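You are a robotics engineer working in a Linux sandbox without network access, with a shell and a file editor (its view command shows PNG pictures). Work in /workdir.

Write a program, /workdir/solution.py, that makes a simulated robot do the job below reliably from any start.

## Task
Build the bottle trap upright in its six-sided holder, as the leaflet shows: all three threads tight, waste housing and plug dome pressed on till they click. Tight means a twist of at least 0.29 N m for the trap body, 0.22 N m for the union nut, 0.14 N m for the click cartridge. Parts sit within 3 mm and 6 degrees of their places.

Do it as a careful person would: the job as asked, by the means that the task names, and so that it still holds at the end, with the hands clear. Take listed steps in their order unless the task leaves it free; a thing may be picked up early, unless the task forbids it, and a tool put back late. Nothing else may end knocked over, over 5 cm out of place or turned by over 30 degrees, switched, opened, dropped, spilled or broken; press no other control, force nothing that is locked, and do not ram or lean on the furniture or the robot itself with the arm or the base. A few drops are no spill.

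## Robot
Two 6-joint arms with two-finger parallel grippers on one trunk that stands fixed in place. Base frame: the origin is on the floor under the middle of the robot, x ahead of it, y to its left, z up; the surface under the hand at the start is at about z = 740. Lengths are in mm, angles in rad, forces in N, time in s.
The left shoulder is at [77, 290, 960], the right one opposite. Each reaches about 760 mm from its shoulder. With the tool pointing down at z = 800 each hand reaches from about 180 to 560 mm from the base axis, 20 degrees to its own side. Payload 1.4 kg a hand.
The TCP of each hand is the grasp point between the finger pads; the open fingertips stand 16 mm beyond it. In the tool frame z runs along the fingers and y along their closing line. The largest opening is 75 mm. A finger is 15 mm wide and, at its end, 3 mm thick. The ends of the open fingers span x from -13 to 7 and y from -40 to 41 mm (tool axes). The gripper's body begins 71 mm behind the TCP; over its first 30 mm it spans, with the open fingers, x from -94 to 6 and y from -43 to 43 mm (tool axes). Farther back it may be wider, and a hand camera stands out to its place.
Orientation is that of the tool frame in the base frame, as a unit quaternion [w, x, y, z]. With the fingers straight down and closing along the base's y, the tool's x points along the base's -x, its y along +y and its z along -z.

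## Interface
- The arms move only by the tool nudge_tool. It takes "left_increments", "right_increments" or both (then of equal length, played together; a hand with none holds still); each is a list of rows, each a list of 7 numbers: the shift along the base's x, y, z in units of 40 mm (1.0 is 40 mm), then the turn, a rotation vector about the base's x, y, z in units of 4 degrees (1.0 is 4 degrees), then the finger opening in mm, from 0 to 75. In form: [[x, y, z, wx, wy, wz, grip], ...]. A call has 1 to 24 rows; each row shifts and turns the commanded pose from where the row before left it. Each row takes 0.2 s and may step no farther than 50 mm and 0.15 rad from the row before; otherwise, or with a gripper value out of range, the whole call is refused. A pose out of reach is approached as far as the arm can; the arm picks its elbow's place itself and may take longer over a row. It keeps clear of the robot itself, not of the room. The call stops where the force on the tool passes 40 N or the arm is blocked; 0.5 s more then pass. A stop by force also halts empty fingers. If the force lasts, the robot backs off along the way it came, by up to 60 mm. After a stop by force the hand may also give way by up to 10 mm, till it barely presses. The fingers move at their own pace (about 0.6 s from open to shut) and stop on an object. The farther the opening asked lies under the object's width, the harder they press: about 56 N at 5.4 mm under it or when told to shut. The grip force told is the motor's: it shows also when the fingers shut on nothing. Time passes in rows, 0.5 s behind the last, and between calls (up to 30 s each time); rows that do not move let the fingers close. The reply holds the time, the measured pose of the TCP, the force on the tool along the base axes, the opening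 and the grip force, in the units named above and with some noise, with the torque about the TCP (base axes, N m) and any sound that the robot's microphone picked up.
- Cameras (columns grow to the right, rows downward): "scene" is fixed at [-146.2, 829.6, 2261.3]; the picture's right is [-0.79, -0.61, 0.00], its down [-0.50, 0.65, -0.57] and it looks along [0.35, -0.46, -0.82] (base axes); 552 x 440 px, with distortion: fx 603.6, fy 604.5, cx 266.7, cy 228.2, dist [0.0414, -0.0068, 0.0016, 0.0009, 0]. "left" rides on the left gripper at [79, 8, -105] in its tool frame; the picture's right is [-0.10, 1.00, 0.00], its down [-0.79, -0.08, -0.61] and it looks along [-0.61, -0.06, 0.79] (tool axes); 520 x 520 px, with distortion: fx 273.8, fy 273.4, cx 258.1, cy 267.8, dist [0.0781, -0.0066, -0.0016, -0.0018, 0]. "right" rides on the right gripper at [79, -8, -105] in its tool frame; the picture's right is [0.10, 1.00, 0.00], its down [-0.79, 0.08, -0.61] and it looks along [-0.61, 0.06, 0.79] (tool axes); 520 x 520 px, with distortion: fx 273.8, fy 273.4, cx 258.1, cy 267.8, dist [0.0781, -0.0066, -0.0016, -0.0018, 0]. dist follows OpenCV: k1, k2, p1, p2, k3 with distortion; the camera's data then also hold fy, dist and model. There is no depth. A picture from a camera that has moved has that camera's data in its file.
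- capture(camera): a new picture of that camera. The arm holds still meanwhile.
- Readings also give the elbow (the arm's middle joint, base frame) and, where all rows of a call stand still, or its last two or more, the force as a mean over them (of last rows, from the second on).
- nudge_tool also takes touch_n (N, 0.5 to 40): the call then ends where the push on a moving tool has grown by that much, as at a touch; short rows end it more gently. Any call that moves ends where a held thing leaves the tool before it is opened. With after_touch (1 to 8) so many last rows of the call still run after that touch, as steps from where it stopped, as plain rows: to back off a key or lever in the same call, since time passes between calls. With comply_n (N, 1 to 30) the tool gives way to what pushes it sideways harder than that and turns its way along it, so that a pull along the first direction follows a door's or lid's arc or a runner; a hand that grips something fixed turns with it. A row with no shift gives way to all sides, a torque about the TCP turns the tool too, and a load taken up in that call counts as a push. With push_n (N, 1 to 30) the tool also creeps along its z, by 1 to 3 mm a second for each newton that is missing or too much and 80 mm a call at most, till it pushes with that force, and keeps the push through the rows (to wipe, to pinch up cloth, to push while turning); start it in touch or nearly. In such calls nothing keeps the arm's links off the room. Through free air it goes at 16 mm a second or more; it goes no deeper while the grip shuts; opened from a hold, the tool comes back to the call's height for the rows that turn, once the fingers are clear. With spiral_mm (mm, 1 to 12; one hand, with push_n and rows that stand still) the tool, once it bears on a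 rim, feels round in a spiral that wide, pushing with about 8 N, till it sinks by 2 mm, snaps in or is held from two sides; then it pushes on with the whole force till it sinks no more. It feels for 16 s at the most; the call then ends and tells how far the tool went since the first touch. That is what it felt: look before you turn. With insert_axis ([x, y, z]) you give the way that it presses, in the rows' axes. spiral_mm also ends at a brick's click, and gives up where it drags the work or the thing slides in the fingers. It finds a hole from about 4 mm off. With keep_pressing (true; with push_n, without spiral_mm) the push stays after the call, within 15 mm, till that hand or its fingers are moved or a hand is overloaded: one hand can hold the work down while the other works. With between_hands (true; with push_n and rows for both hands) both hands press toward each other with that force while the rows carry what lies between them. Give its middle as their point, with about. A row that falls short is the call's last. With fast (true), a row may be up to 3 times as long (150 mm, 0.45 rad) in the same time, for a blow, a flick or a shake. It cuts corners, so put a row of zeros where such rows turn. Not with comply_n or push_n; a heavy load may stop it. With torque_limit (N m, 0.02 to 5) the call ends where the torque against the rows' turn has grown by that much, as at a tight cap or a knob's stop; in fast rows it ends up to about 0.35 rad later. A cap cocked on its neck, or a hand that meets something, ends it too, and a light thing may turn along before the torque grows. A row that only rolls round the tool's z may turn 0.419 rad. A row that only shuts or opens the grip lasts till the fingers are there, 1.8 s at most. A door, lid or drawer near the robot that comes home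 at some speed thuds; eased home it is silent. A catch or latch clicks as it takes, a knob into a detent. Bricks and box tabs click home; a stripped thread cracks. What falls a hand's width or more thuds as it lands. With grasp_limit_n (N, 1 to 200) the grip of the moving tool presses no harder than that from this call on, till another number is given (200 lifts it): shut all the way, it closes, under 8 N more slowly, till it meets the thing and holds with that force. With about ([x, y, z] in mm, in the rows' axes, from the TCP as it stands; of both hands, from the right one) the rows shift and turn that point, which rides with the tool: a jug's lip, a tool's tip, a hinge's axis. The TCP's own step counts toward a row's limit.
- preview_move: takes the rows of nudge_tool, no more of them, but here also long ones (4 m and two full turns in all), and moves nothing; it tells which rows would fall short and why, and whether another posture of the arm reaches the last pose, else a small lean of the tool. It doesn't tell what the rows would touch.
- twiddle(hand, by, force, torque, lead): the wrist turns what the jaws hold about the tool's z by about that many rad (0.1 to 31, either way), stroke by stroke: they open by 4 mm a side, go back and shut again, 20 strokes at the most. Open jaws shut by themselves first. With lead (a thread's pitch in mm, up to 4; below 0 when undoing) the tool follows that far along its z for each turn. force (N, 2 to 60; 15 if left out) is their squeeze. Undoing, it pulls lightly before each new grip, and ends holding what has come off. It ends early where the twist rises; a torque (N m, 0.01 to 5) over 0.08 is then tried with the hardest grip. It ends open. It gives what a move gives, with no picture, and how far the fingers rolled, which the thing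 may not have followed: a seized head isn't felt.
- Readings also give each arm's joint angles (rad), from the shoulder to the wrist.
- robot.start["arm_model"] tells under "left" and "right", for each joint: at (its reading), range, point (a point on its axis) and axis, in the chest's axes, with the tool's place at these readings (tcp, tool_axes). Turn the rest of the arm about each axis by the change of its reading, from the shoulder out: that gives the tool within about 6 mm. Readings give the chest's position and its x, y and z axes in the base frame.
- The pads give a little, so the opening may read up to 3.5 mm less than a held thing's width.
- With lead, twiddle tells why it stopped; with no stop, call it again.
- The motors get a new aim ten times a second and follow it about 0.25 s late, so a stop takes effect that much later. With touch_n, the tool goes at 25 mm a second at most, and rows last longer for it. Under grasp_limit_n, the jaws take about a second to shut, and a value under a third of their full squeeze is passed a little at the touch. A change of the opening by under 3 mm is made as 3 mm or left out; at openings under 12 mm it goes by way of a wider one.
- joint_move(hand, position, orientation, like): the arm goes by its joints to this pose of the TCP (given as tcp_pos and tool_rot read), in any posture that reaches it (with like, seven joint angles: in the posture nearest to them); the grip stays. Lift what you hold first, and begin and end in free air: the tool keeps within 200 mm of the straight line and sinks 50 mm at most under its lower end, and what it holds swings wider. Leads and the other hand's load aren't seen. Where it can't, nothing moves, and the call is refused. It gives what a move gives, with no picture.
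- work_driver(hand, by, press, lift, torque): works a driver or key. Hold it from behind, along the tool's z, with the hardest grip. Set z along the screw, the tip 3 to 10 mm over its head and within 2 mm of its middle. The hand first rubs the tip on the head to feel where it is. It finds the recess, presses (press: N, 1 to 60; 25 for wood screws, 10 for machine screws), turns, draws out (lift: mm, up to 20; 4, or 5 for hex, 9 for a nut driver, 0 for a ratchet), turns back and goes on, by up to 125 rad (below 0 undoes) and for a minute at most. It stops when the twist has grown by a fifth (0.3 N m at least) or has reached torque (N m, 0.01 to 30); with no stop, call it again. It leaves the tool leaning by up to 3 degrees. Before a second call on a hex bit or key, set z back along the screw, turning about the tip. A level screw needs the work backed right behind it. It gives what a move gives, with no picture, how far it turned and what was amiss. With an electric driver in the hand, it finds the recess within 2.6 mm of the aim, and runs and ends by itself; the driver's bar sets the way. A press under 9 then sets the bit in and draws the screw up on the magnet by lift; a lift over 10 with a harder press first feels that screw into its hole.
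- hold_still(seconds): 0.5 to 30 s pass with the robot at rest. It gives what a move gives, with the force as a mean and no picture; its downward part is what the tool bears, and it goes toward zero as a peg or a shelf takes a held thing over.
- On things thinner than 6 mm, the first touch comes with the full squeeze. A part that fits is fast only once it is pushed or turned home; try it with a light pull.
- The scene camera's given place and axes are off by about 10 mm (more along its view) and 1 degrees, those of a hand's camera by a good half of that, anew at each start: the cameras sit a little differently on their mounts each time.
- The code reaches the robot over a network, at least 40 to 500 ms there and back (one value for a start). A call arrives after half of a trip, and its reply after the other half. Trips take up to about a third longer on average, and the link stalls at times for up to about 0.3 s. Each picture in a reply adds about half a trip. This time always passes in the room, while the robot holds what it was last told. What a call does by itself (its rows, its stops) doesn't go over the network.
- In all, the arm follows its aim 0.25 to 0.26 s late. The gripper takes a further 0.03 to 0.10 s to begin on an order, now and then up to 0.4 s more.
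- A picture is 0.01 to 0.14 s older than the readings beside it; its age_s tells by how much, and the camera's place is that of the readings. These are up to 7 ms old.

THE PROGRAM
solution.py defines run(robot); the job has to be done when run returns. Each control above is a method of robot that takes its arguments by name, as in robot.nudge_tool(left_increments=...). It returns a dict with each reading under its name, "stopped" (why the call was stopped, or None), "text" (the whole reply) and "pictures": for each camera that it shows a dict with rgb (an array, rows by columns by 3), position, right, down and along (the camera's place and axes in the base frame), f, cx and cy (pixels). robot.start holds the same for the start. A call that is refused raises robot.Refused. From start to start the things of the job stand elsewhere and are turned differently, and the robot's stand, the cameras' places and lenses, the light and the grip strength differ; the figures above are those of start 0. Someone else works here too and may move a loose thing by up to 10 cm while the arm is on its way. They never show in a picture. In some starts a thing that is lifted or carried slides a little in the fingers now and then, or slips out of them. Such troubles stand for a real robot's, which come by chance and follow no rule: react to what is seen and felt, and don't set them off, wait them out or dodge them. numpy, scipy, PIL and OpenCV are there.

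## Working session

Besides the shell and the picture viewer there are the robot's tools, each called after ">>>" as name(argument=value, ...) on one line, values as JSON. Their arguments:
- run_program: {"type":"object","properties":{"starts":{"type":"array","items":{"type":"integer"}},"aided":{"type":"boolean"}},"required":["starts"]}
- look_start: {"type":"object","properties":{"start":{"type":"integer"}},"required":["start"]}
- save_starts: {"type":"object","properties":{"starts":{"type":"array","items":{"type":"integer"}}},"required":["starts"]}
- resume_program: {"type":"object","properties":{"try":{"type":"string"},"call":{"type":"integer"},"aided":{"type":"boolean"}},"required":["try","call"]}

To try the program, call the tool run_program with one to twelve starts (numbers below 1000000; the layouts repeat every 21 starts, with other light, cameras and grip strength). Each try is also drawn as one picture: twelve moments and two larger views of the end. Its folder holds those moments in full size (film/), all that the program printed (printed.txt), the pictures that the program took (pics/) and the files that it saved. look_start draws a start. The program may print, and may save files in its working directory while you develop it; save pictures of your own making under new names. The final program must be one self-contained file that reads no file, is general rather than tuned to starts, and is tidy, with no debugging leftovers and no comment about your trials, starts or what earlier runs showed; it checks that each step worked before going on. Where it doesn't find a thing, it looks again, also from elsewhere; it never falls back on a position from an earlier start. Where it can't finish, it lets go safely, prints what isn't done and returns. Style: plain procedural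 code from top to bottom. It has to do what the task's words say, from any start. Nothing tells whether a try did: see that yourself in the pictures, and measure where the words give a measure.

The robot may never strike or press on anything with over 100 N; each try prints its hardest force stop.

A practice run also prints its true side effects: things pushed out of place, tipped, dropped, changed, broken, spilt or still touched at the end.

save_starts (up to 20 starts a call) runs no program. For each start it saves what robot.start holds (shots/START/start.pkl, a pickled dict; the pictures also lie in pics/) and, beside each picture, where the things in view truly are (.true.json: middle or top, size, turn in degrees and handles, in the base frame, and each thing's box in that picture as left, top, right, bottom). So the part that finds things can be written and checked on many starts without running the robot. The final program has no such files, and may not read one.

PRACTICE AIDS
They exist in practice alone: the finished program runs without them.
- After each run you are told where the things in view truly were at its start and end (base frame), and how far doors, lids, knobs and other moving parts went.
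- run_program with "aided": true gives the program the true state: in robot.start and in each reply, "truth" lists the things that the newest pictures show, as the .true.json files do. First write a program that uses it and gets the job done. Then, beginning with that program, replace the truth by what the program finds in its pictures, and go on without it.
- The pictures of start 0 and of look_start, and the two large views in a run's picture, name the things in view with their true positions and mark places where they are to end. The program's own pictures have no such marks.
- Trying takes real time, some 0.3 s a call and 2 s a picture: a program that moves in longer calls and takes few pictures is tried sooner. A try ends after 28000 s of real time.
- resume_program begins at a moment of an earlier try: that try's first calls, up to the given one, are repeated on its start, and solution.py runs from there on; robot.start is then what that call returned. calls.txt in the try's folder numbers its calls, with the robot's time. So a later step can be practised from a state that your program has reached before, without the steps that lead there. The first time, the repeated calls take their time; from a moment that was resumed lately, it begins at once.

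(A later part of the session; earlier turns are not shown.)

```bash
cd /workdir/dev; cat src/40_see.py src/45_shapes.py src/46_parts.py
```

```text
# ---------------------------------------------------------------- pictures

# A shut finger in the tool frame: its outline as the hand's camera sees it, and convex pieces that cover it.
FINGER = np.array([[-43.1, 1.8, -28.8], [-18.4, 0.23, -0.3], [-4.4, 0.05, 14.8], [5.7, 0.23, 15.4],
                   [6.8, 2.47, 14.9], [6.8, 7.4, -12.3], [6.95, 22.5, -48.8]])
GRIPPER_PIECES = [np.vstack([FINGER[1:6], [[6.8, 0.6, -12.3], [-29, 0.9, -12.3]]]),
                  np.vstack([FINGER[[0, 5, 6]], [[6.8, 0.6, -12.3], [-29, 0.9, -12.3], [7, 25, -75], [7, 2, -75], [-75, 2, -60]]]),
                  np.array([[7, 25, -60], [7, -40, -60], [40, 25, -110], [40, -40, -110], [-80, 25, -60], [-80, -40, -60]])]
FINGERS, COVERED = 1, 2  # marks for what hides a pixel


def make_view(picture, hand=None):
    """A picture with its camera's true pose and the colour planes in which edges are sought."""
    u, _, vt = np.linalg.svd(np.array([picture["right"], picture["down"], picture["along"]], float).T)
    view = SimpleNamespace(lens=picture, rgb=picture["rgb"], hand=hand, pose=(np.array(picture["position"], float), u @ vt))
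    red, green, blue = np.moveaxis(16 * np.sqrt(view.rgb.astype(np.float32) + 4), 2, 0)
    planes = np.dstack([(red + green + blue) / 3, 1.5 * (red - green), 0.4 * (red + green) - 0.8 * blue])
    view.planes = cv2.GaussianBlur(planes, (0, 0), 0.6)
    view.hidden, view.edges = np.zeros(view.rgb.shape[:2], np.uint8), {}
    if hand:
        view.read = compose(view.pose, invert(mount(hand)))
        view.gap = S.gap[hand]
        locate_view(view)
    return view


def locate_view(view):
    view.tool = true_pose(view.hand, view.read)
    view.pose = compose(view.tool, mount(view.hand, S.errors[view.hand]))
    view.hidden = np.zeros_like(view.hidden)
    for piece, mark in zip(GRIPPER_PIECES, (FINGERS, FINGERS, COVERED)):
        for side in (1, -1):
            hide(view, place(view.tool, (piece + [0, view.gap / 2, 0]) * [1, side, 1]), mark)


def hide_hand(view, hand, point):
    """Marks where the other hand's fingers stand in front of a point."""
    for side in (1, -1):
        pieces = [place(here(hand), (piece + [0, S.gap[hand] / 2, 0]) * [1, side, 1]) for piece in GRIPPER_PIECES]
        if norm((pieces[0][1] - view.pose[0])[:2]) < norm((point - view.pose[0])[:2]) + 5:
            for piece in pieces:
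                hide(view, piece, COVERED, 3)


def hide(view, corners, mark, margin=2):
    """Marks the part of the picture that a convex thing covers."""
    between = (corners[:, None] + corners[None]).reshape(-1, 3) / 2
    uv = np.clip(pixels(view, between), -3000, 3000)
    hull = cv2.convexHull(np.round(uv).astype(np.int32))
    cv2.fillConvexPoly(view.hidden, hull, mark)
    cv2.polylines(view.hidden, [hull], True, mark, 2 * margin)


def look(camera):
    picture = S.robot.capture(camera=camera)["pictures"][camera]
    return make_view(picture, camera if camera in SIDE else None)


def lens_pixels(lens, points):
    depth = np.maximum(points[..., 2], 1e-3)
    x, y = points[..., 0] / depth, points[..., 1] / depth
    k1, k2, p1, p2 = lens.get("dist", [0] * 4)[:4]
    r2 = np.minimum(x * x + y * y, 4)
    k = 1 + k1 * r2 + k2 * r2 * r2
    return np.stack([lens["f"] * (x * k + 2 * p1 * x * y + p2 * (r2 + 2 * x * x)) + lens["cx"],
                     lens.get("fy", lens["f"]) * (y * k + p1 * (r2 + 2 * y * y) + 2 * p2 * x * y) + lens["cy"]], -1)


def pixels(view, points):
    return lens_pixels(view.lens, (np.asarray(points, float) - view.pose[0]) @ view.pose[1])


def rays(view, uv):
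    lens = view.lens
    uv = np.asarray(uv, float)
    points = np.concatenate([(uv - [lens["cx"], lens["cy"]]) / lens["f"], np.ones(uv.shape[:-1] + (1,))], -1)
    for _ in range(12):
        points[..., :2] += 0.85 * (uv - lens_pixels(lens, points)) / lens["f"]
    return points @ view.pose[1].T


def sample(image, uv, blend=cv2.INTER_LINEAR):
    """The image at a grid or list of pixel places; zero outside."""
    uv = np.clip(uv, -9, 9999).astype(np.float32)
    if uv.ndim == 2:
        return sample(image, uv[None], blend)[0]
    return cv2.remap(image, uv[..., 0], uv[..., 1], blend)


def in_sight(view, uv, between=False):
    """Which pixel places are in the picture and not hidden; the fingers don't hide what is between them."""
    height, width = view.hidden.shape
    within = (uv.min(-1) > 4) & (uv[..., 0] < width - 5) & (uv[..., 1] < height - 5)
    return within & (sample(view.hidden, uv, cv2.INTER_NEAREST) <= FINGERS * between)


def trace(view, outline, pose):
    """An outline's points that a picture shows: in space, in pixels, their normals, and if they lie between the fingers."""
    points, tangents = outline(place(invert(pose), view.pose[0]))
    points = np.vstack([place(pose, points), view.pose[0] - view.pose[1][:, 2]])
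    between = np.abs((points - view.tool[0]) @ view.tool[1][:, 1]) < view.gap / 2 + 1 if view.hand else np.zeros(len(points), bool)
    uv = pixels(view, points)
    seen = in_sight(view, uv, between) & ((points - view.pose[0]) @ view.pose[1][:, 2] > 20)
    along = unit(pixels(view, points[seen] + 0.05 * tangents[seen[:-1]] @ pose[1].T) - uv[seen])
    return points[seen], uv[seen], along[:, ::-1] * [-1, 1], between[seen]


def find_edges(view, uv, normals, reach, colour=None, between=np.zeros(1, bool)):
    """For each point, how far along its normal the best edge lies, and how clear that edge is."""
    steps = np.arange(-reach - 1.5, reach + 1.51, 0.5)
    lines = uv[:, None] + steps[None, :, None] * normals[:, None]
    along = (normals[:, ::-1] * [1, -1])[:, None]
    profile = sum(sample(view.planes, lines + k * along) for k in (-1, 0, 1)) / 3
    change = profile[:, 2:] - profile[:, :-2]
    slope = norm(change) if colour is None else np.maximum(change @ colour, 0)
    steps = steps[1:-1]
    middle = slope[:, 1:-1]
    peak = (middle >= slope[:, :-2]) & (middle > slope[:, 2:]) & in_sight(view, lines[:, 2:-2], between[:, None])
    merit = peak * np.minimum(middle, 25) ** 0.7 * np.exp(-0.5 * (steps[1:-1] / (0.6 * reach)) ** 2)
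    best = merit.argmax(1) + 1
    a, b, c = (slope[np.arange(len(uv)), best + k] for k in (-1, 0, 1))
    found = merit.max(1) > 0
    offset = steps[best] + 0.25 * (a - c) / np.minimum(a - 2 * b + c, -1e-6)
    return np.where(found, offset, 0), found * np.clip((b - 1.5) / 8, 0, 1)


def edge_terms(view, outline, pose, reach, colour=None):
    """An outline's misses in a picture, their weights, and how a shift and turn of the pose changes them."""
    points, uv, normals, between = trace(view, outline, pose)
    if not len(points):
        return np.zeros(0), np.zeros(0), np.zeros((0, 6))
    misses, weights = find_edges(view, uv, normals, reach, colour, between)
    shift = np.stack([((pixels(view, points + 0.05 * e) - uv) * normals).sum(1) / 0.05 for e in np.eye(3)], 1)
    return misses, weights, np.hstack([shift, np.cross(points - pose[0], shift)])


def fit_pose(views, outline, pose, spread, reaches=(6, 4, 3, 2, 1.5), colour=None, centre=None):
    """Moves a thing's pose till its outline lies on the pictures' edges.

    spread tells how far the pose may stray from centre (the first pose if left out): three shifts and
    three turns in the base axes, or their covariance. The fit's support is the share of the outline found.
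    Where two cameras see the thing, its distance from each follows from the other's picture, not from its size.
    """
    centre = pose if centre is None else centre
    spread = np.asarray(spread, float)
    stereo = len({view.hand for view in views}) > 1
    prior = np.eye(6 + len(views)) / 25
    prior[:6, :6] = np.diag(spread ** -2.0) if spread.ndim == 1 else np.linalg.inv(spread)
    for reach in reaches:
        terms = [edge_terms(view, outline, pose, reach, colour) for view in views]
        misses, weights, J = (np.concatenate(t) for t in zip(*terms))
        depths = [np.outer(t[2][:, :3] @ unit(pose[0] - view.pose[0]), own) for t, view, own in zip(terms, views, np.eye(len(views)))]
        J = np.hstack([J, stereo * np.vstack(depths)])
        strayed = np.r_[pose[0] - centre[0], turn_vector(pose[1] @ centre[1].T), np.zeros(len(views))]
        step = 0 * strayed
        for scale in (reach, reach / 2, reach / 3, reach / 4):
            trust = weights / (1 + ((misses - J @ step) / scale) ** 2) ** 2 / max(reach / 2, 1.0) ** 2
            information = J.T @ (J * trust[:, None])
            step = np.linalg.solve(information + prior, J.T @ (trust * misses) - prior @ strayed)
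        pose = pose[0] + step[:3], turn(step[3:6]) @ pose[1]
    hits = np.sqrt(weights) * np.exp(-0.5 * ((misses - J @ step) / 0.6) ** 2)
    return SimpleNamespace(pose=pose, information=information[:6, :6], count=len(hits), support=hits.sum() / max(len(hits), 1),
                           strayed=(strayed + step) @ prior @ (strayed + step))


def edge_maps(view, blur):
    """How clear an edge there is at each pixel, for eight directions, stacked into one image; clutter counts against it."""
    if blur not in view.edges:
        gx, gy = (cv2.Sobel(view.planes, cv2.CV_32F, k, 1 - k, scale=1 / 8) for k in (1, 0))
        xx, xy, yy = (gx * gx).sum(2), (gx * gy).sum(2), (gy * gy).sum(2)
        angle = np.arctan2(2 * xy, xx - yy) / 2
        slope = np.sqrt(np.hypot(2 * xy, xx - yy))
        grid = np.dstack(np.meshgrid(*(np.arange(n, dtype=np.float32) for n in slope.shape[::-1])))
        across = np.dstack([np.cos(angle), np.sin(angle)])
        crest = slope >= np.maximum(sample(slope, grid + across), sample(slope, grid - across))
        clear = crest * np.sqrt(np.clip((slope - 1.5) / 7, 0, 1))
        maps = [clear * np.cos(angle - k * np.pi / 8) ** 12 for k in range(8)]
        maps = [np.minimum(2.5 * blur * cv2.GaussianBlur(m, (0, 0), blur), 1) for m in np.float32(maps)]
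        view.edges[blur] = np.vstack([m - 0.7 * cv2.blur(m, (21, 21)) for m in maps])
    return view.edges[blur]


def scan(view, outline, pose, shifts, blur=1.0):
    """For each shift of a thing, how much of its outline then lies on edges: the sum, and how many points show."""
    points, _, normals, between = trace(view, outline, pose)
    if not len(points):
        return np.zeros(len(shifts)), np.zeros(len(shifts))
    uv = pixels(view, np.float32(points[None] + shifts[:, None]))
    seen = in_sight(view, uv, between)
    uv[..., 1] += view.hidden.shape[0] * (np.round(np.arctan2(normals[:, 1], normals[:, 0]) * 8 / np.pi) % 8)
    return (sample(edge_maps(view, blur), uv) * seen).sum(1), seen.sum(1)


def peaks(scores, places, apart, count):
    """The indices of the best scores whose places lie apart."""
    scores, found = np.array(scores, float), []
    while len(found) < count and scores.max() > -np.inf:
        found.append(scores.argmax())
        scores[norm(places - places[found[-1]]) < apart] = -np.inf
    return found


def locate(views, outline, pose, spread, within=5.0):
    """Finds a thing that lies within so many mm of a pose; spread is as for fit_pose."""
    sight = pose[0] - views[0].pose[0]
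    step = max(1.4 * norm(sight) / views[0].lens["f"], within / (14 if len(views) == 1 else 7))
    axes = swing(views[0].pose[1][:, 2], unit(sight)) @ views[0].pose[1]
    across = np.arange(-int(within / step), int(within / step) + 1) * step
    along = np.array([-0.7, 0, 0.7]) * within if len(views) == 1 else across
    shifts = np.stack(np.meshgrid(across, across, along), -1).reshape(-1, 3) @ axes.T
    spread = np.asarray(spread, float)
    covariance = np.diag(spread ** 2) if spread.ndim == 1 else spread
    eyes = np.array([place(invert(pose), view.pose[0]) for view in views])
    shown = [outline(eye) for eye in eyes]

    def frozen(eye):
        return shown[norm(eyes - eye).argmin()]

    total, count = np.sum([scan(view, frozen, pose, shifts) for view in views], 0)
    scores = total / max(count.max(), 1) - 0.01 * (shifts @ np.linalg.inv(covariance[:3, :3] + step ** 2 * np.eye(3)) * shifts).sum(1)
    reaches = (4, 3, 2, 1.5) if within > 2 else (2.5, 2, 1.5)
    fits = [fit_pose(views, frozen, (pose[0] + shifts[k], pose[1]), spread, reaches, centre=pose) for k in peaks(scores, shifts, 2.5 * step, 3)]
    best = max(fits, key=lambda fit: fit.support * min(fit.count / max(count.max(), 1) + 0.2, 1) - 0.01 * fit.strayed)
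    return fit_pose(views, outline, best.pose, spread, (2, 1.5), centre=pose)
# ---------------------------------------------------------------- turned shapes

def turned(profile, pose=(np.zeros(3), np.eye(3))):
    """A solid of revolution from its profile: corners (radius, height, shows as a crease), counter-clockwise."""
    profile = np.array(profile, float)
    section = np.zeros((int(5 * profile[:, 1].max()) + 12, int(5 * profile[:, 0].max()) + 7), np.uint8)
    cv2.fillPoly(section, [np.round(80 * (profile[:, :2] + [0, 1])).astype(np.int32)], 1, shift=4)
    return SimpleNamespace(profile=profile, pose=pose, section=cv2.erode(section, np.ones((4, 4), np.uint8)))


def shifted(pieces, pose):
    return [SimpleNamespace(**{**vars(piece), "pose": compose(pose, piece.pose)}) for piece in pieces]


def inside(pieces, points):
    found = np.zeros(points.shape[:-1], bool)
    for piece in pieces:
        local = (points - piece.pose[0]) @ piece.pose[1]
        uv = 5 * np.stack([np.hypot(local[..., 0], local[..., 1]), local[..., 2] + 1], -1)
        found |= sample(piece.section, uv, cv2.INTER_NEAREST) > 0
    return found


def turned_edges(piece, eye, spacing):
    """Points and directions along the rims and flanks of a turned piece that may show from the eye."""
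    eye = place(invert(piece.pose), eye)
    toward, far = bearing(eye), np.hypot(*eye[:2])
    corners = piece.profile[:, :2]
    sides = np.roll(corners, -1, 0) - corners
    normals = unit(sides[:, ::-1] * [1, -1])
    points, tangents = [np.zeros((0, 3))], [np.zeros((0, 3))]
    for k, (radius, height, crease) in enumerate(piece.profile):
        if radius > 1:
            angles = np.linspace(-np.pi, np.pi, 2 * int(np.pi * radius / spacing) + 6, endpoint=False)
            sight = unit(np.c_[far * np.cos(angles) - radius, far * np.sin(angles), 0 * angles + eye[2] - height])[:, ::2]
            before, after = sight @ normals[k - 1], sight @ normals[k]
            rim = (before * after < 0) & (normals[k - 1] @ sides[k] < 0)
            shows = rim | (np.minimum(before, after) > 0.12) & bool(crease)
            ways = np.c_[np.cos(angles + toward), np.sin(angles + toward), 0 * angles][shows]
            points.append(radius * ways + [0, 0, height])
            tangents.append(np.cross(UP, ways) * np.where(before > 0, -1, 1)[shows, None])
        if normals[k, 0] > 0.05 and norm(sides[k]) > 2.5:
            cosine = (radius - normals[k, 1] * (eye[2] - height) / normals[k, 0]) / max(far, 1e-6)
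            count = int(norm(sides[k]) / spacing) + 1
            for side in (1, -1) if abs(cosine) < 1 else ():
                plane = np.array([level(toward + side * np.arccos(cosine)), UP])
                points.append((corners[k] + sides[k] * (np.arange(count)[:, None] + 0.5) / count) @ plane)
                tangents.append(np.tile(-side * unit(sides[k]) @ plane, (count, 1)))
    return place(piece.pose, np.vstack(points)), np.vstack(tangents) @ piece.pose[1].T
# ---------------------------------------------------------------- the parts, in the leaflet's order

def part(profile, grips, squeeze, mate, seat, let_go=0.0, lying=None):
    """Describes a part.

    grips: (width, height that the fingertips go down to, distance from the axis); squeeze: the grip in N; mate: what it goes on;
    seat: its foot's height in the trap; let_go: how far above that it is let go; lying: its middle's height when it lies on its side.
    """
    radius = max(corner[0] for corner in profile)
    return SimpleNamespace(pieces=[turned(profile)], grips=[(*grip, 0)[:3] for grip in grips], squeeze=squeeze, mate=mate, seat=seat,
                           let_go=let_go, lying=lying or radius, height=max(corner[1] for corner in profile), radius=radius)


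PARTS = {
    "cup": part([(0, 0, 0), (22, 0, 0), (22, 14, 0), (28, 19, 0), (28, 44, 1), (24.45, 44, 0), (24.45, 57.3, 0), (23.5, 58, 0),
                 (21.25, 58, 1), (21.25, 15, 0), (0, 15, 0)], [(56, 24)], 30, "holder", 8),
    "seal": part([(25.35, 1, 0), (26.1, 0, 0), (29, 0, 0), (30, 1, 0), (30, 3, 0), (29, 4, 0), (26.1, 4, 0), (25.35, 3, 0)],
                 [(4.6, -1.5, 27.7), (4.6, -1.5, -27.7)], 12, "cup", 52, 16),
    "body": part([(26.1, 0, 1), (29.7, 0, 1), (29.7, 14, 0), (28.1, 14, 0), (28.1, 53, 1), (25, 56, 1), (20.5, 56, 0), (20.5, 70, 0),
                  (19.5, 72, 0), (17.65, 72, 1), (17.65, 20, 0), (26.1, 20, 0)], [(41, 58), (60, 9)], 40, "cup", 56, 6, 28.3),
    "tube": part([(14, 0, 0), (15.4, 0, 0), (16, 0.8, 0), (16, 99.2, 0), (15.4, 100, 0), (14, 100, 1)], [(32, 74)], 30, "body", 84),
    "washer": part([(17.5, 0, 1), (19.1, 0, 1), (20.5, 8, 1), (16.4, 8, 1)], [(41, -2)], 12, "tube", 128, 3),
    "nut": part([(21.5, 0, 0), (25.8, 0, 1), (25.8, 21, 0), (24, 24, 1), (16.7, 24, 1), (16.7, 21, 0), (21.5, 21, 0)], [(52, 5)], 30, "tube", 116, 6),
    "housing": part([(16.5, 0, 0), (21.1, 0, 1), (21.1, 19.3, 0), (24.1, 22, 0), (24.1, 40, 0), (29, 40, 0), (29, 44, 1), (21.5, 44, 0),
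                     (21.5, 47.6, 0), (20.3, 49, 0), (18.65, 49, 1), (18.65, 20, 0), (0, 20, 0), (0, 19, 0), (16.5, 19, 0)], [(58, 33)], 200, "tube", 168, 1),
    "gasket": part([(22, 0, 0), (29, 0, 1), (29, 7, 0), (28, 8, 0), (22.8, 8, 0), (22, 7.2, 0)], [(7, 2.5, 25.5), (7, 2.5, -25.5)], 12, "housing", 212, 6),
    "strainer": part([(4.5, 0, 0), (16.3, 0, 0), (17.85, 1.5, 0), (17.85, 18, 0), (30, 18, 0), (29.25, 20.2, 1), (18, 22, 1),
                      (15.6, 18, 1), (15.6, 2, 0), (4.5, 2, 0)], [(60, 11)], 25, "housing", 201, 12),
    "cartridge": part([(0, 0, 0), (3, 0, 0), (3.75, 1, 0), (3.75, 18, 0), (10.9, 18, 1), (10.9, 50, 1), (4.1, 50, 0), (4.1, 57.3, 0),
                       (3.3, 58, 0), (0, 58, 0)], [(22, 40), (22, 30)], 30, "strainer", 186, 6),
    "dome": part([(0, 0, 0), (15, 0, 0), (15, 6.5, 0), (29, 6.5, 0), (29, 13.6, 1), (22, 17.9, 0), (12, 20.8, 0), (0, 22, 0)],
                 [(58, 2.5)], 200, "cartridge", 236, 1),
}
PARTS["body"].pieces.append(turned([(13.15, 20, 0), (15.8, 20, 0), (15.8, 47, 1), (13.15, 47, 1)], (np.array([0, 0, 35.0]), ry(np.pi / 2))))
CUP_FOOT = 45.0, 14.0  # across flats, height


def foot_edges(eye):
    """The edges of the cup's six-sided foot that face the eye."""
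    corners = hexagon(CUP_FOOT[0])
    points, tangents = prism_edges(corners, 0, CUP_FOOT[1], eye, 3, rim_only=True)
    heights = np.arange(1.0, CUP_FOOT[1], 1.5)
    upright = np.array([[*corner, z] for corner in corners for z in heights])
    low = points[:, 2] < 1
    return np.vstack([points[low], upright]), np.vstack([tangents[low], np.tile(UP, (len(upright), 1))])


def part_outline(name, others=(), pose=(np.zeros(3), np.eye(3)), anchor=0.0, spacing=3.0):
    """The outline of a part or the holder at a pose, less what it and other parts (name, pose) hide.

    It is given about the point at the height anchor on the part's axis.
    """
    pieces = PARTS[name].pieces if name in PARTS else []
    screens = [piece for other, at in others for piece in shifted(PARTS[other].pieces, compose(invert(pose), at))]

    def solid(points):
        found = inside([*pieces, *screens], points)
        if name == "cup":
            found |= (across_flats(points) < CUP_FOOT[0] - 0.6) & (np.abs(points[..., 2] - CUP_FOOT[1] / 2) < CUP_FOOT[1] / 2 - 0.2)
            if "holder" in S.fixed and norm((pose[0] - S.fixed["holder"][0])[:2]) < 20:
                found |= holder_solid(place(compose(invert(S.fixed["holder"]), pose), points))
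        return found

    def outline(eye):
        eye = eye + anchor * UP
        curves = [turned_edges(piece, eye, spacing) for piece in pieces] or [holder_outline(eye)]
        if name == "cup":
            above = curves[0][0][:, 2] > CUP_FOOT[1] + 0.5
            curves = [(curves[0][0][above], curves[0][1][above]), foot_edges(eye)]
        points, tangents = unhidden(curves, eye, solid, 100)
        return points - anchor * UP, tangents
    return outline
```

```bash
cd /workdir/dev; cat src/50_fixed.py src/55_world.py src/60_cal.py
```

```text
# ---------------------------------------------------------------- the holder and the rack

def rectangle(x0, x1, y0, y1):
    return np.array([[x0, y0], [x1, y0], [x1, y1], [x0, y1]], float)


def hexagon(flats):
    return np.array([level(k * np.pi / 3)[:2] for k in range(6)]) * flats / np.sqrt(3)


def across_flats(points):
    return 2 * np.abs(points[..., :2] @ np.array([level(np.pi / 6 + k * np.pi / 3)[:2] for k in range(3)]).T).max(-1)


def prism_edges(corners, low, high, eye, spacing=6.0, rim_only=False):
    """Points and directions along the level edges of a prism that show from the eye; clockwise corners make a hole."""
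    points, tangents = [], []
    for a, b in zip(corners, np.roll(corners, -1, 0)):
        way = np.r_[unit(b - a), 0]
        facing = np.cross(way, UP) @ unit(eye - np.r_[(a + b) / 2, high])
        if rim_only:
            heights = [low if facing > 0 else high]
        else:
            heights = [high] if facing < 0 else [low, high] if facing > 0.25 else []
        for z in heights:
            for u in np.linspace(0.08, 0.92, max(int(norm(b - a) / spacing), 2)):
                points.append([*(a + u * (b - a)), z])
                tangents.append(way)
    return np.reshape(points, (-1, 3)), np.reshape(tangents, (-1, 3))


def circle_edges(centre, radius, count):
    ways = np.array([level(a) for a in np.arange(count) * 2 * np.pi / count])
    return centre + radius * ways, np.cross(UP, ways)


def unhidden(curves, eye, solid, length):
    """Joins curves and keeps the points from which the way to the eye misses the solid."""
    points, tangents = (np.concatenate(c) for c in zip(*curves))
    ways = points[:, None] + np.arange(1.2, length, 1.2)[None, :, None] * unit(eye - points)[:, None]
    free = ~solid(ways).any(1)
    return points[free], tangents[free]


def holder_solid(points):
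    flats = across_flats(points)
    return (flats > 46.3) & (flats < 72) & (points[..., 2] > 6) & (points[..., 2] < 18)


def holder_rim(eye):
    return unhidden([prism_edges(rectangle(-50, 50, -70, 70), 0.9, 6.2, eye, rim_only=True)], eye, holder_solid, 50)


def holder_outline(eye):
    curves = [prism_edges(rectangle(-49.9, 49.9, -70, 70), 0.9, 6.2, eye, 9), prism_edges(hexagon(72.2), 6.2, 19, eye),
              prism_edges(hexagon(45.8)[::-1], 6.2, 19, eye)]
    curves += [circle_edges([*c, 6.6], 3.3, 8) for c in rectangle(-38, 38, -58, 58)]
    return unhidden(curves, eye, holder_solid, 50)


def bush_solid(points):
    return (norm(points[..., :2] - BUSH[:2]) < 13) & (points[..., 2] < BUSH[2] - 0.5)


def rack_rim(eye):
    return unhidden([prism_edges(rectangle(-40, 40, -120, 120), 0.9, 6.2, eye, rim_only=True)], eye, bush_solid, 60)


def rack_outline(eye):
    curves = [prism_edges(rectangle(-39.8, 39.8, -120.1, 120.1), 0.9, 6.2, eye, 9)]
    curves += [prism_edges(rectangle(x - 3, x + 3, -75.2, 110.3), 14, 14, eye, 9, True) for x in (-9, 9)]
    curves += [circle_edges([30.8 * s, 110 * s, 6.6], 3.3, 8) for s in (1, -1)]
    curves += [circle_edges(BUSH, 13, 14), circle_edges(BUSH, 4.2, 8)]
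    return unhidden(curves, eye, bush_solid, 60)


def wood_and_table(view):
    """For each pixel, +1 where it looks like wood and -1 where it looks like the table."""
    light, redness, yellowness = np.moveaxis(cv2.GaussianBlur(view.planes, (0, 0), 0.8), 2, 0)
    wood = (redness > 0.13 * light) & (yellowness > 0.13 * light)
    table = redness < -0.05 * light
    return (wood.astype(np.float32) - table) * (view.hidden == 0)


def find_plates(views, plates, near, within, yaws):
    """The best place on the table for a set of wooden plates (middle, half size), and how well it matches."""
    cell = 5.0
    span = cell * (max((norm(np.array(middle)) + norm(np.array(half))) // cell for middle, half in plates) + 6)
    grid = np.arange(-within - span, within + span + 1, cell)
    points = np.stack(np.broadcast_arrays(near[0] + grid[:, None], near[1] + grid[None], TABLE + 6), -1)
    plan = np.clip(sum(sample(wood_and_table(v), pixels(v, points)) for v in views), -1, 1)
    offsets = np.stack(np.meshgrid(*[np.arange(-span, span + 1, cell)] * 2, indexing="ij"), -1)
    best = -1.0, None
    for yaw in yaws:
        beyond = np.min([(np.abs(offsets @ rz(yaw)[:2, :2] - middle) - half).max(-1) for middle, half in plates], 0)
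        inside, around = beyond < -3, (beyond > 4) & (beyond < 22)
        pattern = (inside / inside.sum() - around / around.sum()).astype(np.float32) / 2
        _, match, _, (j, i) = cv2.minMaxLoc(cv2.matchTemplate(plan, pattern, cv2.TM_CCORR))
        if match > best[0]:
            best = match, (np.array([near[0] - within + cell * i, near[1] - within + cell * j, TABLE]), rz(yaw))
    return best


def find_workplace(views):
    """Finds holder and rack roughly; tells how well they match."""
    plates = [([0, 0], PLATES["holder"][0]), (RACK_FROM_HOLDER[:2], PLATES["rack"][0])]
    match, pose = find_plates(views, plates, [450, 0], 550, np.arange(-120, 121, 3) * DEG)
    S.first_guess = pose
    S.fixed = {"holder": pose, "rack": (place(pose, RACK_FROM_HOLDER), pose[1]), "leaflet": (place(pose, [175, 0, 0]), pose[1])}
    return match


def sight_plate(view, name, within):
    """The holder's or rack's pose as this picture shows it, or None."""
    half, rim, outline = PLATES[name]
    pose = S.fixed[name]
    if within > 10:
        yaws = bearing(pose[1][:, 0]) + np.arange(-9, 10, 3) * DEG
        match, pose = find_plates([view], [([0, 0], half)], pose[0], within, yaws)
        if match < 0.4:
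            return None
    spread = [25] * 3 + [4 * DEG] * 3
    fit = fit_pose([view], rim, pose, spread, (14, 10, 7, 5, 3, 2)[0 if within > 10 else 2:], np.array([0, -0.8, -0.6]))
    fit = fit_pose([view], outline, fit.pose, spread, (3, 2, 1.5, 1.5), centre=pose)
    return fit if fit.support > 0.5 and fit.count > 60 else None


PLATES = {"holder": ([50, 70], holder_rim, holder_outline), "rack": ([40, 120], rack_rim, rack_outline)}
RACK_FROM_HOLDER = np.array([-55.0, -250.0, 0.0])
BUSH = np.array([0.0, -102.2, 27.1])
HOLDER_TOP = 19.0
# ---------------------------------------------------------------- what stands on the table

FIXED_BLOCKS = {"holder": [([0, 0, 3], [50, 70, 3.5]), ([0, 0, 10], [41, 36, 9])],
                "rack": [([0, 0, 3], [40, 120, 3.5]), ([0, 17.5, 10], [12, 93, 4]), ([0, -102, 14], [13, 13, 13])]}
LEAFLET_LEAN = 0.35


def part_blocks(name, pose):
    """Cylinders that cover a part."""
    blocks = []
    for piece in shifted(PARTS[name].pieces, pose):
        for (r0, z0, _), (r1, z1, _) in zip(piece.profile, np.roll(piece.profile, -1, 0)):
            if z1 > z0 + 1.5:
                blocks.append(((place(piece.pose, [0, 0, (z0 + z1) / 2]), piece.pose[1]), [max(r0, r1)] * 2 + [(z1 - z0) / 2], True))
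    return blocks


def obstacles(but=()):
    """Blocks that cover everything the arms could hit, but for the named things."""
    blocks = [((np.array([0, 0, 885.0]), np.eye(3)), [145, 420, 20], False)]
    for name, pose in S.fixed.items():
        if name == "leaflet":
            blocks.append((compose(pose, ([57, 0, 130], ry(LEAFLET_LEAN))), [10, 215, 145], False))
        elif name not in but:
            blocks += [((place(pose, middle), pose[1]), half, False) for middle, half in FIXED_BLOCKS[name]]
    for name, pose in S.places.items():
        if name not in but:
            blocks += part_blocks(name, pose)
    return blocks


def part_balls(name, pose):
    """Balls that roughly cover a part."""
    balls = []
    for (middle, axes), (radius, _, half), _ in part_blocks(name, pose):
        size = min(radius, max(half, 4))
        rim = [(radius - size) * level(a) for a in np.arange(8) * np.pi / 4]
        balls += [[*(middle + axes @ (at + [0, 0, z])), size] for at in rim for z in {size - half, 0, half - size} if z == 0 or half > size]
    return np.array(balls)
# ---------------------------------------------------------------- learning the arms' errors

# The holder's place and turn, the rack's against it, and how each seems to lean in pictures.
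WORLD_SPREAD = np.r_[40, 40, 4 * DEG, 2, 2, 0.3 * DEG, [0.7 * DEG] * 4]


def begin(robot):
    S.robot, S.read, S.gap, S.fixed, S.places, S.sightings, S.mounts = robot, {}, {}, {}, {}, [], {}
    note(robot.start)
    S.command = dict(S.read)
    S.grip = {hand: 75.0 for hand in SIDE}
    S.load = {hand: np.zeros((0, 4)) for hand in SIDE}
    S.errors = {hand: ERROR_USUAL.copy() for hand in SIDE}
    S.world = np.zeros(len(WORLD_SPREAD))


def measure_mount(views):
    """Finds how a hand's camera sits on its mount from the fingers' outline in its pictures."""
    hand = views[0].hand
    lens, points, tangents = mount(hand), [], []
    for side in (1, -1):
        corners = (FINGER + [0, views[0].gap / 2, 0]) * [1, side, 1] - lens[0]
        for a, b, count in zip(corners, corners[1:], (8, 8, 4, 2, 10, 12)):
            points += [a + (b - a) * (k + 0.5) / count for k in range(count)]
            tangents += [side * unit(a - b)] * count
    bare = [SimpleNamespace(lens=v.lens, planes=v.planes, hidden=0 * v.hidden, hand=None, pose=(np.zeros(3), lens[1])) for v in views]
    fit = fit_pose(bare, lambda eye: (np.array(points), np.array(tangents)), (np.zeros(3), np.eye(3)), [12] * 3 + [DEG] * 3,
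                   (30, 22, 15, 10, 7, 5, 3, 2, 1.5), np.array([1.0, 0, 0]))
    if fit.support > 0.7:
        error = -np.r_[fit.pose[0], turn_vector(fit.pose[1])]
        S.mounts[hand] = error, whitener(fit.information / len(views), 0.1, 0.03 * DEG)
        if not S.sightings:
            S.errors[hand][MOUNT] = error


def whitener(information, shift_floor, turn_floor):
    """The matrix that scales a pose's misses by how well a fit has told them."""
    spread = 2 * np.linalg.inv(information + np.diag([1e-3] * 3 + [1] * 3)) + np.diag([shift_floor ** 2] * 3 + [turn_floor ** 2] * 3)
    return np.linalg.cholesky(np.linalg.inv(spread)).T


def plate_poses(world):
    holder = S.first_guess[0] + [*world[:2], 0], rz(world[2]) @ S.first_guess[1]
    return {"holder": holder, "rack": compose(holder, (RACK_FROM_HOLDER + [*world[3:5], 0], rz(world[5])))}


def sighting_misses(hand, values):
    """How far the plates, as a hand has seen them, lie from where these errors and this world would put them."""
    errors, world = values[:len(ERROR_USUAL)], values[len(ERROR_USUAL):]
    plates, lens = plate_poses(world), mount(hand, errors)
    leans = {"holder": turn([*world[6:8], 0]), "rack": turn([*world[8:10], 0])}
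    misses = [S.mounts[hand][1] @ (errors[MOUNT] - S.mounts[hand][0])] if hand in S.mounts else [np.zeros(6)]
    for seen in S.sightings:
        if seen.hand == hand:
            at, R = plates[seen.name]
            lens_pose = compose(real_pose(hand, seen.q, errors, seen.torques), lens)
            at, R = compose(seen.lens_pose, compose(invert(lens_pose), (at, leans[seen.name] @ R)))
            misses.append(seen.scale @ np.r_[at - seen.pose[0], cv2.Rodrigues(R @ seen.pose[1].T)[0][:, 0]])
    return np.concatenate(misses)


def update_errors():
    """One robust least-squares step for both arms' errors and the plates' places."""
    count = len(ERROR_USUAL)
    spread = np.r_[ERROR_SPREAD, ERROR_SPREAD, WORLD_SPREAD]
    usual = np.r_[ERROR_USUAL, ERROR_USUAL, 0 * WORLD_SPREAD]
    values = np.r_[S.errors["left"], S.errors["right"], S.world]
    misses, slopes = [], []
    for k, hand in enumerate(SIDE):
        own = np.r_[k * count:(k + 1) * count, 2 * count:len(values)]
        misses.append(sighting_misses(hand, values[own]))
        slopes.append(np.zeros((len(misses[-1]), len(values))))
        for column, nudge in zip(own, 1e-3 * np.diag(spread[own])):
            slopes[-1][:, column] = (sighting_misses(hand, values[own] + nudge) - misses[-1]) / 1e-3
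    misses, J = np.concatenate(misses), np.vstack(slopes)
    trust = np.ones(len(misses))
    for _ in range(5):
        step = -np.linalg.solve(J.T @ (J * trust[:, None]) + np.eye(len(values)), J.T @ (trust * misses) + (values - usual) / spread)
        trust = np.repeat(1 / (1 + ((misses + J @ step).reshape(-1, 6) ** 2).sum(1) / 25), 6)
    values = values + step * spread
    S.errors = {"left": values[:count], "right": values[count:2 * count]}
    S.world = values[2 * count:]
    S.fixed.update(plate_poses(S.world))


def learn_from(view):
    """Adds what a hand's picture shows of holder and rack to what is known of the arm."""
    known = sum(seen.hand == view.hand for seen in S.sightings)
    q = inverse(view.hand, view.read, loose=True)
    count = len(S.sightings)
    for name in PLATES:
        fit = sight_plate(view, name, 90 if known < 2 else 40 if known < 8 else 10)
        if fit:
            S.sightings.append(SimpleNamespace(hand=view.hand, name=name, q=q, torques=weight_torques(view.hand, q), lens_pose=view.pose,
                                               pose=fit.pose, scale=whitener(fit.information, 0.3, 0.3 * DEG)))
    if len(S.sightings) > count:
        update_errors()
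        locate_view(view)


def viewpoint(hand, target, R, distance, spot=(0.0, -0.4)):
    """The tool's pose from which the target shows at a spot of the picture's free half."""
    lens, axes = mount(hand, S.errors[hand])
    return target - distance * R @ axes @ unit(np.array([*spot, 1])) - R @ lens, R


def calibrate(hand, count=12):
    """Looks at holder and rack from many postures; gives the pictures."""
    random, postures, views = np.random.default_rng(1), [], []
    for k in range(count):
        choices, room = [], room_for(hand)
        for _ in range(600):
            target = S.fixed["holder" if random.random() < 0.8 else "rack"][0]
            R = tool(bearing(target - shoulder(hand)) + random.uniform(-1.3, 1.3), random.uniform(-0.4, 1.0)) @ rz(random.normal() * 0.3)
            pose = viewpoint(hand, target, R, random.uniform(210, 420), (random.uniform(-0.3, 0.3), random.uniform(-0.55, -0.35)))
            if slack(hand, pose) > 0.1 and pose[0][2] > TABLE + (200 if k < 2 else 160) and room(pose) > 45:
                q = inverse(hand, pose)
                choices.append((min([norm(q - seen) for seen in postures], default=-norm(q - inverse(hand, aim(hand), True))), q, pose))
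            if len(choices) > 25:
                break
        choices.sort(key=lambda choice: choice[0])
        if choices:
            _, q, pose = choices[len(choices) // 3 if 0 < k < 3 else -1]
            postures.append(q)
            travel(hand, pose)
            views.append(look(hand))
            if k < 2:
                measure_mount(views)
                locate_view(views[-1])
            learn_from(views[-1])
    measure_mount(views)
    update_errors()
    return views
```

```bash
cd /workdir/dev; cat src/70_grasp.py src/75_handle.py src/80_press.py src/85_screw.py
```

```text
# ---------------------------------------------------------------- choosing grasps

PAD = np.array([-2.0, 0.0, 8.0])  # the point of the finger pads that is put on a part's axis


def grasp(name, zone, heading, tilt):
    """The tool's pose in a part's frame."""
    R = tool(heading, tilt)
    pad = PAD + [0, 0, 2 * (name == "cartridge")]
    dip = max((R @ (pad - corner))[2] for corner in FINGER[2:5] * [1, 0, 1])
    _, height, aside = PARTS[name].grips[zone]
    return np.array([0, 0, height + dip]) - R @ pad + aside * R[:, 1], R


def opening_for(name, zone):
    return min(PARTS[name].grips[zone][0] + 18, 75)


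def standing(pose):
    return pose[1][2, 2] > 0.9


def centre_of(name, pose):
    return place(pose, PARTS[name].height / 2 * UP)


def backed(pose, distance=50.0):
    """The pose from which the hand comes in to this one."""
    return pose[0] - distance * unit(pose[1][:, 2] - 0.4 * UP), pose[1]


def grasps(name, pose):
    """Ways to hold a part that rests at this pose: (zone, heading, tilt) in its own frame."""
    if standing(pose):
        headings = np.arange(0, 360, 15) * DEG
        zones = [zone for zone, grip in enumerate(PARTS[name].grips) if zone == 0 or grip[2]]
        return [(zone, heading, tilt * DEG) for zone in zones for heading in headings for tilt in (0, 12, 22, 30, 37, 43, 48, 52, 56, 61)]
    below = bearing(-pose[1][2])
    return [(zone, below + slope * DEG + (tilt < 0) * np.pi, tilt * DEG) for zone in range(len(PARTS[name].grips))
            for slope in (0, -12, 12, -24, 24) for tilt in (*range(42, 143, 6), *range(-138, -37, 6))]


def merit(hand, pose, balls, nearest, least=0.8):
    """How comfortably a hand gets to a pose and away again; zero where it can't."""
    ease = min(slack(hand, pose), 0.3)
    if ease < 0.03 or slack(hand, backed(pose)) < 0.03:
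        return 0.0
    room = min(nearest(arm_balls(hand, at, balls)) for at in (pose, backed(pose, 20), backed(pose)))
    return 0.0 if room < least else (ease / 0.3) ** 0.5 * (min(room, 4) / 4) ** 0.3 * (1 - 0.8 * abs(pose[1][2, 1]))


def pick_options(name, pose):
    """The grasps that can be made on a resting part, the best first: (merit, hand, (zone, heading, tilt))."""
    nearest, itself = surroundings(obstacles([name])), surroundings(part_blocks(name, (np.zeros(3), np.eye(3))), False)
    options = []
    for hand in SIDE:
        for zone, (width, _, aside) in enumerate(PARTS[name].grips):
            balls, shut = hand_balls(hand, opening_for(name, zone)), hand_balls(hand, width + 3)
            for way in (way for way in grasps(name, pose) if way[0] == zone):
                hold = grasp(name, *way)
                at = compose(pose, hold)
                worth = merit(hand, at, balls, nearest)
                if worth and (aside or itself(np.c_[place(hold, shut[:, :3]), shut[:, 3]]) > 0):
                    straight = 0.7 + 0.3 * np.cos(bearing(at[1][:, 1]) - bearing(at[0] - shoulder(hand)) - np.pi / 2)
                    options.append((worth * straight, hand, way))
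    return sorted(options, reverse=True)


def seat_pose(name, yaw=0.0, above=0.0):
    return compose(S.fixed["holder"], ([0, 0, PARTS[name].seat + above], rz(yaw)))


def rise(name):
    """How far above its seat a part is clear of those before it."""
    before = list(PARTS)[:list(PARTS).index(name)]
    return max([HOLDER_TOP] + [PARTS[other].seat + PARTS[other].height for other in before]) - PARTS[name].seat


def seat_chooser(name):
    """A function that tells, for a grasp, how well the part can be brought to its seat and by which turn: (merit, yaw)."""
    nearest, known = surroundings(obstacles([name, "holder"] if name == "cup" else [name])), {}

    def best_turn(hand, way):
        zone, heading, tilt = way
        width, _, aside = PARTS[name].grips[zone]
        if zone and not aside or not 0 <= tilt < 92 * DEG:
            return 0.0, 0.0
        hold, balls = grasp(name, *way), hand_balls(hand, width + 10)
        outward = bearing(S.fixed["holder"][0] - shoulder(hand)) - bearing(S.fixed["holder"][1][:, 0]) - heading
        best = 0.0, 0.0
        for yaw in np.arange(6) * 60 * DEG if name == "cup" else outward + np.array([0, -20, 20, -45, 45, -70, 70]) * DEG:
            worth = merit(hand, compose(seat_pose(name, yaw, PARTS[name].let_go + 3), hold), balls, nearest)
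            if worth and slack(hand, compose(seat_pose(name, yaw, rise(name) + 25), hold)) > 0.05:
                lean = 1 - 0.5 * abs(tilt - (12 if aside else 30) * DEG)
                best = max(best, (worth * lean * (0.55 + 0.45 * np.cos(yaw - outward)), yaw))
        return best

    def choose(hand, way):
        key = hand, way[0], way[2], round(wrap(way[1], 60 * DEG), 2) if name == "cup" else 0
        if key not in known:
            known[key] = way[1], *best_turn(hand, way)
        heading, worth, yaw = known[key]
        return worth, yaw + heading - way[1]
    return choose


def plan_direct(name, options):
    """The best of some grasps for taking a part straight to its seat: (merit, hand, way, yaw)."""
    choose = seat_chooser(name)
    return max(((worth * at_seat, hand, way, yaw) for worth, hand, way in options for at_seat, yaw in [choose(hand, way)]), default=(0,))


def laid_down(name, pose, spot, yaw):
    """A resting part's pose when it is turned about the upright and put on the bare table at a spot."""
    R = pose[1]
    if standing(pose):
        return np.array([*spot, TABLE]), rz(yaw) @ swing(R[:, 2], UP) @ R
    R = rz(yaw) @ swing(R[:, 2], unit(R[:, 2] * [1, 1, name == "body"])) @ R
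    return np.array([*spot, TABLE + PARTS[name].lying]) - PARTS[name].height / 2 * R[:, 2], R


def plan_move(name, pose, options):
    """The best way to put a part where it can be taken better: (merit, hand, way, new pose)."""
    blocks = obstacles([name])
    nearest, apart, choose = surroundings(blocks), surroundings(blocks, False), seat_chooser(name)
    size = np.hypot(PARTS[name].radius, PARTS[name].height / 2 * (not standing(pose)))
    spots = [(x, y) for x in range(240, 580, 40) for y in range(-480, 481, 40) if apart(np.array([[x, y, TABLE + 15, size]])) > 25]
    flat = laid_down(name, pose, spots[0], 0)
    finals = [(choose(hand, way)[0], hand, way) for hand in SIDE for way in grasps(name, flat)
              if standing(pose) or abs((flat[1] @ grasp(name, *way)[1])[2, 1]) < 0.1]
    finals = [final for final in finals if final[0] > 0.5 * max(finals)[0]] or options
    random, balls, best = np.random.default_rng(0), {}, (0,)

    def worth_at(staged, option):
        worth, hand, way = option
        if (hand, way[0]) not in balls:
            balls[hand, way[0]] = hand_balls(hand, opening_for(name, way[0]))
        return worth * merit(hand, compose(staged, grasp(name, *way)), balls[hand, way[0]], nearest)

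    for _ in range(2500):
        staged = laid_down(name, pose, spots[random.integers(len(spots))], random.uniform(-np.pi, np.pi))
        first = options[int(random.random() ** 2 * len(options))]
        now = worth_at(staged, first)
        if now * (max(finals)[0] + 0.02) > best[0]:
            later = max(worth_at(staged, finals[k]) for k in random.integers(len(finals), size=6))
            roomy = min(apart(np.array([[*centre_of(name, staged), size]])), 70) / 70
            near = np.exp(-((norm((centre_of(name, staged) - shoulder(first[1]))[:2]) - 370) / 200) ** 2)
            best = max(best, (now * (later + 0.02 * near) * roomy, *first[1:], staged), key=lambda plan: plan[0])
    return best
# ---------------------------------------------------------------- taking and bringing parts

def spread_in(axes, shifts, turns):
    """The covariance of a pose that may stray by so much along and about some axes."""
    both = np.kron(np.eye(2), axes)
    return both @ np.diag(np.r_[shifts, np.array(turns) * DEG] ** 2) @ both.T


def steer(hand, goal, step=5.0):
    """Goes straight to a pose, allowing for how far the tool now trails its command."""
    (at, R), command = here(hand), aim(hand)
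    return go_straight(hand, (command[0] + goal[0] - at, goal[1] @ R.T @ command[1]), step)


def settle(hand, goal, within=(0.5, 0.5, 0.8), tries=6):
    """Corrects the command till the readings say that the tool is at the goal."""
    for _ in range(tries):
        (at, R), command = here(hand), aim(hand)
        if norm((goal[0] - at) / within) < 1:
            break
        follow(hand, [(command[0] + 0.6 * (goal[0] - at), turn(0.4 * turn_vector(goal[1] @ R.T)) @ command[1])])


def see_resting(view, name, pose, within):
    """Finds a part on the table near a pose."""
    free = name in ("cup", "body", "cartridge")
    turns = [0.3, 0.3, 8 if free else 0.01] if standing(pose) else [3, 3, 8]
    starts = [(pose[0], pose[1] @ rz(a * DEG)) for a in ((0, -20, 20, -10, 10, 30) if name == "cup" and within > 4 else (0,))]
    fits = [locate([view], part_outline(name), start, spread_in(np.eye(3), [within, within, 1.5], turns), within) for start in starts]
    return max(fits, key=lambda fit: fit.support)


def see_held(view, name):
    """Finds a part between the fingers: where it should be, unless it clearly has slid."""
    pose, outline = compose(view.tool, S.hold[view.hand]), part_outline(name)
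    loose = 3 if PARTS[name].grips[0][2] else 0.3
    kept = locate([view], outline, pose, spread_in(view.tool[1], [0.7, loose / 3, 0.7], [loose / 2, loose / 2, loose / 2]), 2)
    slid = [locate([view], outline, (pose[0] + shift, turn(angle * view.tool[1][:, 1]) @ pose[1]),
                   spread_in(view.tool[1], [5, loose, 5], [loose, 5, loose]), 9)
            for angle in np.array([0, -7, 7]) * DEG
            for shift in [(turn(angle * view.tool[1][:, 1]) - np.eye(3)) @ (pose[0] - place(view.tool, PAD))]]
    best = max(slid, key=lambda fit: fit.support)
    return best if best.support > kept.support + 0.08 else kept


def top_of(name):
    return PARTS[name].height if name in PARTS else HOLDER_TOP


def tower():
    return [("holder", S.fixed["holder"])] + [(name, S.places[name]) for name in S.built]


def register(view, others):
    """Corrects a picture's camera by where it shows the tower, past other parts; gives the correction."""
    firm = [entry for entry in tower() if entry[0] not in ("tube", "washer", "cartridge", *dict(others))]
    top = place(firm[-1][1], top_of(firm[-1][0]) * UP)

    def outline(eye):
        curves = []
        for name, at in firm[-4:]:
            screens = [entry for entry in {**dict(tower()[1:]), **dict(others)}.items() if entry[0] != name]
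            points, tangents = part_outline(name, screens, at, spacing=4)(place(invert(at), eye + top))
            curves.append((place(at, points) - top, tangents @ at[1].T))
        return [np.vstack(c) for c in zip(*curves)]

    fit = locate([view], outline, (top, np.eye(3)), [3] * 3 + [0.4 * DEG] * 3, 6)
    shift = top - fit.pose[0] if fit.support > 0.35 and fit.count > 20 else np.zeros(3)
    view.pose, view.tool = (view.pose[0] + shift, view.pose[1]), (view.tool[0] + shift, view.tool[1])
    return shift


def see_in_tower(views, name, pose, anchor, others, within, lean):
    """Finds a part at the tower; the fit is for the point at the height anchor on its axis."""
    spread = spread_in(pose[1], [within / 2] * 3, [lean, lean, 3 if name in ("holder", "cup", "body") else 0.01])
    screens = [entry for entry in {**dict(tower()[1:]), **dict(others)}.items() if entry[0] != name]
    fit = locate(views, part_outline(name, screens, pose, anchor), (place(pose, anchor * UP), pose[1]), spread, within)
    fit.point, fit.pose = fit.pose[0], (place(fit.pose, -anchor * UP), fit.pose[1])
    return fit


def watch(hand, target, worker):
    """Takes a hand to where its camera sees a target from the side of the other hand, which goes through the worker poses."""
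    other = OTHER[hand]
    its_balls = np.vstack([arm_balls(other, pose, hand_balls(other, 75)) for pose in worker])
    its_sight = bearing(target - place(worker[0], mount(other)[0]))
    nearest, balls, choices = surroundings(obstacles()), hand_balls(hand, S.gap[hand]), []
    for heading in np.arange(0, 360, 10) * DEG:
        for distance, tilt in ((190, 52), (220, 52), (220, 64), (260, 52), (260, 64), (320, 52), (320, 64), (400, 52)):
            pose = viewpoint(hand, target, tool(heading, tilt * DEG), distance, (0, -0.3))
            if slack(hand, pose) > 0.08:
                own = arm_balls(hand, pose, balls)
                sight = np.linspace(place(pose, mount(hand)[0]), target, 12)[:-3]
                apart = (cdist(own[:, :3], its_balls[:, :3]) - its_balls[:, 3] - own[:, 3:]).min()
                if apart > 30 and nearest(own) > 20 and (cdist(sight, its_balls[:, :3]) - its_balls[:, 3]).min() > 10:
                    choices.append((abs(np.sin(heading - its_sight)) / distance * min(slack(hand, pose), 0.3) ** 0.2, pose))
    for _, pose in sorted(choices, key=lambda choice: -choice[0])[:3]:
        if find_way(hand, inverse(hand, S.command[hand], True), motor_joints(hand, pose)):
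            travel(hand, pose)
            return True
    return False


def look_at_tower(hand, watched, others):
    """Pictures of the tower from a hand and from the other one, if it watches, and how the first had to be corrected."""
    views = [look(hand)] + [look(OTHER[hand]) for _ in range(watched)]
    for view in views[1:]:
        hide_hand(view, hand, S.fixed["holder"][0])
    return views, [register(view, others) for view in views][0]


def line_up(name, hand, yaw, watched):
    """Measures how the held part stands over the one that it goes on.

    Gives the tool's pose at which the part's foot is level with that one's top, and true over it.
    """
    mate = PARTS[name].mate
    base, carried, goal = dict(tower())[mate], None, None
    for trial in range(4):
        pose = compose(here(hand), carried or S.hold[hand])
        views, shift = look_at_tower(hand, watched, [(name, pose)])
        pose = pose if carried else (pose[0] + shift, pose[1])
        lower = see_in_tower(views, mate, base, top_of(mate), [(name, pose)], *((1.5, 0.5) if carried or mate != "tube" else (5, 2)))
        upper = see_in_tower(views, name, pose, 0, [(mate, lower.pose)], *((1.5, 0.5) if carried else (5, 1.0)))
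        if min(lower.support, upper.support) < 0.3:
            raise Trouble(f"the {name} doesn't show over the {mate}")
        base, carried, before = lower.pose, compose(invert(here(hand)), upper.pose), goal
        R = base[1] @ rz(yaw) if name == "cup" else swing(upper.pose[1][:, 2], base[1][:, 2] if mate == "tube" else UP) @ upper.pose[1]
        goal = compose((lower.point, R), invert(carried))
        if before and norm(place(goal, carried[0]) - place(before, carried[0])) < 0.7:
            break
        above = goal[0] + (10 - trial) * R[:, 2], goal[1]
        steer(hand, above)
        settle(hand, above, (1, 1, 2))
    return goal, R[:, 2]


def lower(hand, start, axis, depth, free=0.0):
    """Lowers the tool along an axis, steering it for the first free mm; gives how far it got."""
    done, sag = 0.0, (aim(hand)[0] - here(hand)[0]) @ axis
    top = aim(hand)[0] @ axis + (start[0] - here(hand)[0]) @ axis
    while done < depth + 2.5:
        at, R = aim(hand)
        miss = start[0] - here(hand)[0]
        aside = 0.6 * (miss - (miss @ axis) * axis) * (done <= free)
        done += 5 if free + 6 < done < depth - 8 or done < free - 8 else 2.5
        reply = follow(hand, [(at + aside + (top - done - at @ axis) * axis, R)])
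        if (here(hand)[0] - aim(hand)[0]) @ axis + sag > 3.8 or reply["stopped"]:
            break
    return (start[0] - here(hand)[0]) @ axis
# ---------------------------------------------------------------- pressing

STIFFNESS = np.array([370, 370, 370, 16, 16, 16.0])  # of the joints, in N m per rad


def jacobian(hand, q):
    """How the finger pads shift and turn with each joint."""
    before = forward(hand, q)
    after = [forward(hand, q + nudge) for nudge in 1e-4 * np.eye(6)]
    return np.array([np.r_[place(pose, PAD) - place(before, PAD), turn_vector(pose[1] @ before[1].T)] for pose in after]).T / 1e-4


def press(hand, most):
    """Pushes the held part straight down, harder and harder till it clicks, and eases off; tells whether it clicked.

    The soft joints are wound up for each force, so that the tool neither slides nor tips.
    """
    goal, rest = here(hand), inverse(hand, S.read[hand], loose=True)
    J, weight, errors = jacobian(hand, rest), weight_torques(hand, rest), S.errors[hand]
    per_newton, trim, clicked = J[2] / 1000, np.zeros(6), False

    def wind_up(force):
        torques = force * per_newton
        return forward(hand, rest + trim - torques / STIFFNESS + joint_errors(weight, errors) - joint_errors(weight + torques, errors))

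    for force in np.arange(3.0, 2 * most, 2.0):
        reply = send(hand, [wind_up(force)])
        felt = reply[hand + "_contact_force"][2]
        pose = real_pose(hand, inverse(hand, S.read[hand], loose=True), errors, weight + felt * per_newton)
        miss = np.r_[(place(goal, PAD) - place(pose, PAD)) * [1, 1, 0], turn_vector(goal[1] @ pose[1].T)]
        trim += 0.5 * np.linalg.solve(J, miss)
        clicked = "snap" in reply["text"] or "click" in reply["text"]
        if clicked or reply["stopped"] or felt > most:
            break
    eased = []
    for share in np.linspace(1, 0, 8)[1:]:
        trim *= 0.7
        eased.append(wind_up(share * force))
    send(hand, eased)
    return clicked
# ---------------------------------------------------------------- screwing

def stroke_pose(name, foot, heading, tilt):
    return compose((foot, np.eye(3)), grasp(name, 0, heading, tilt))


def plan_strokes(name, foot):
    """The hand, lean and first and last heading for the longest strokes round a part."""
    nearest, plans = surroundings(obstacles([name])), []
    for hand in SIDE:
        balls = hand_balls(hand, opening_for(name, 0))
        headings = bearing(foot - shoulder(hand)) + np.arange(-110, 111, 5) * DEG
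        for tilt in (0, 12, 22, 30, 37, 45, 52, 60, 68, 76):
            run = 0
            for heading in headings:
                pose = stroke_pose(name, foot, heading, tilt * DEG)
                fine = min(slack(hand, pose), slack(hand, backed(pose, 30)) + 0.04) > 0.1 and nearest(arm_balls(hand, pose, balls)) > -0.5
                run = run + 1 if fine else 0
                plans.append((min(run, 27) + 0.05 * run - 0.15 * abs(tilt - 22), hand, tilt * DEG, heading, run - 1))
    _, hand, tilt, first, steps = max(plans)
    if steps < 5:
        raise Trouble(f"no room to turn the {name}")
    spare = max(steps - 26, 0) * 2.5 * DEG
    return hand, tilt, first - spare, first - steps * 5 * DEG + spare
```

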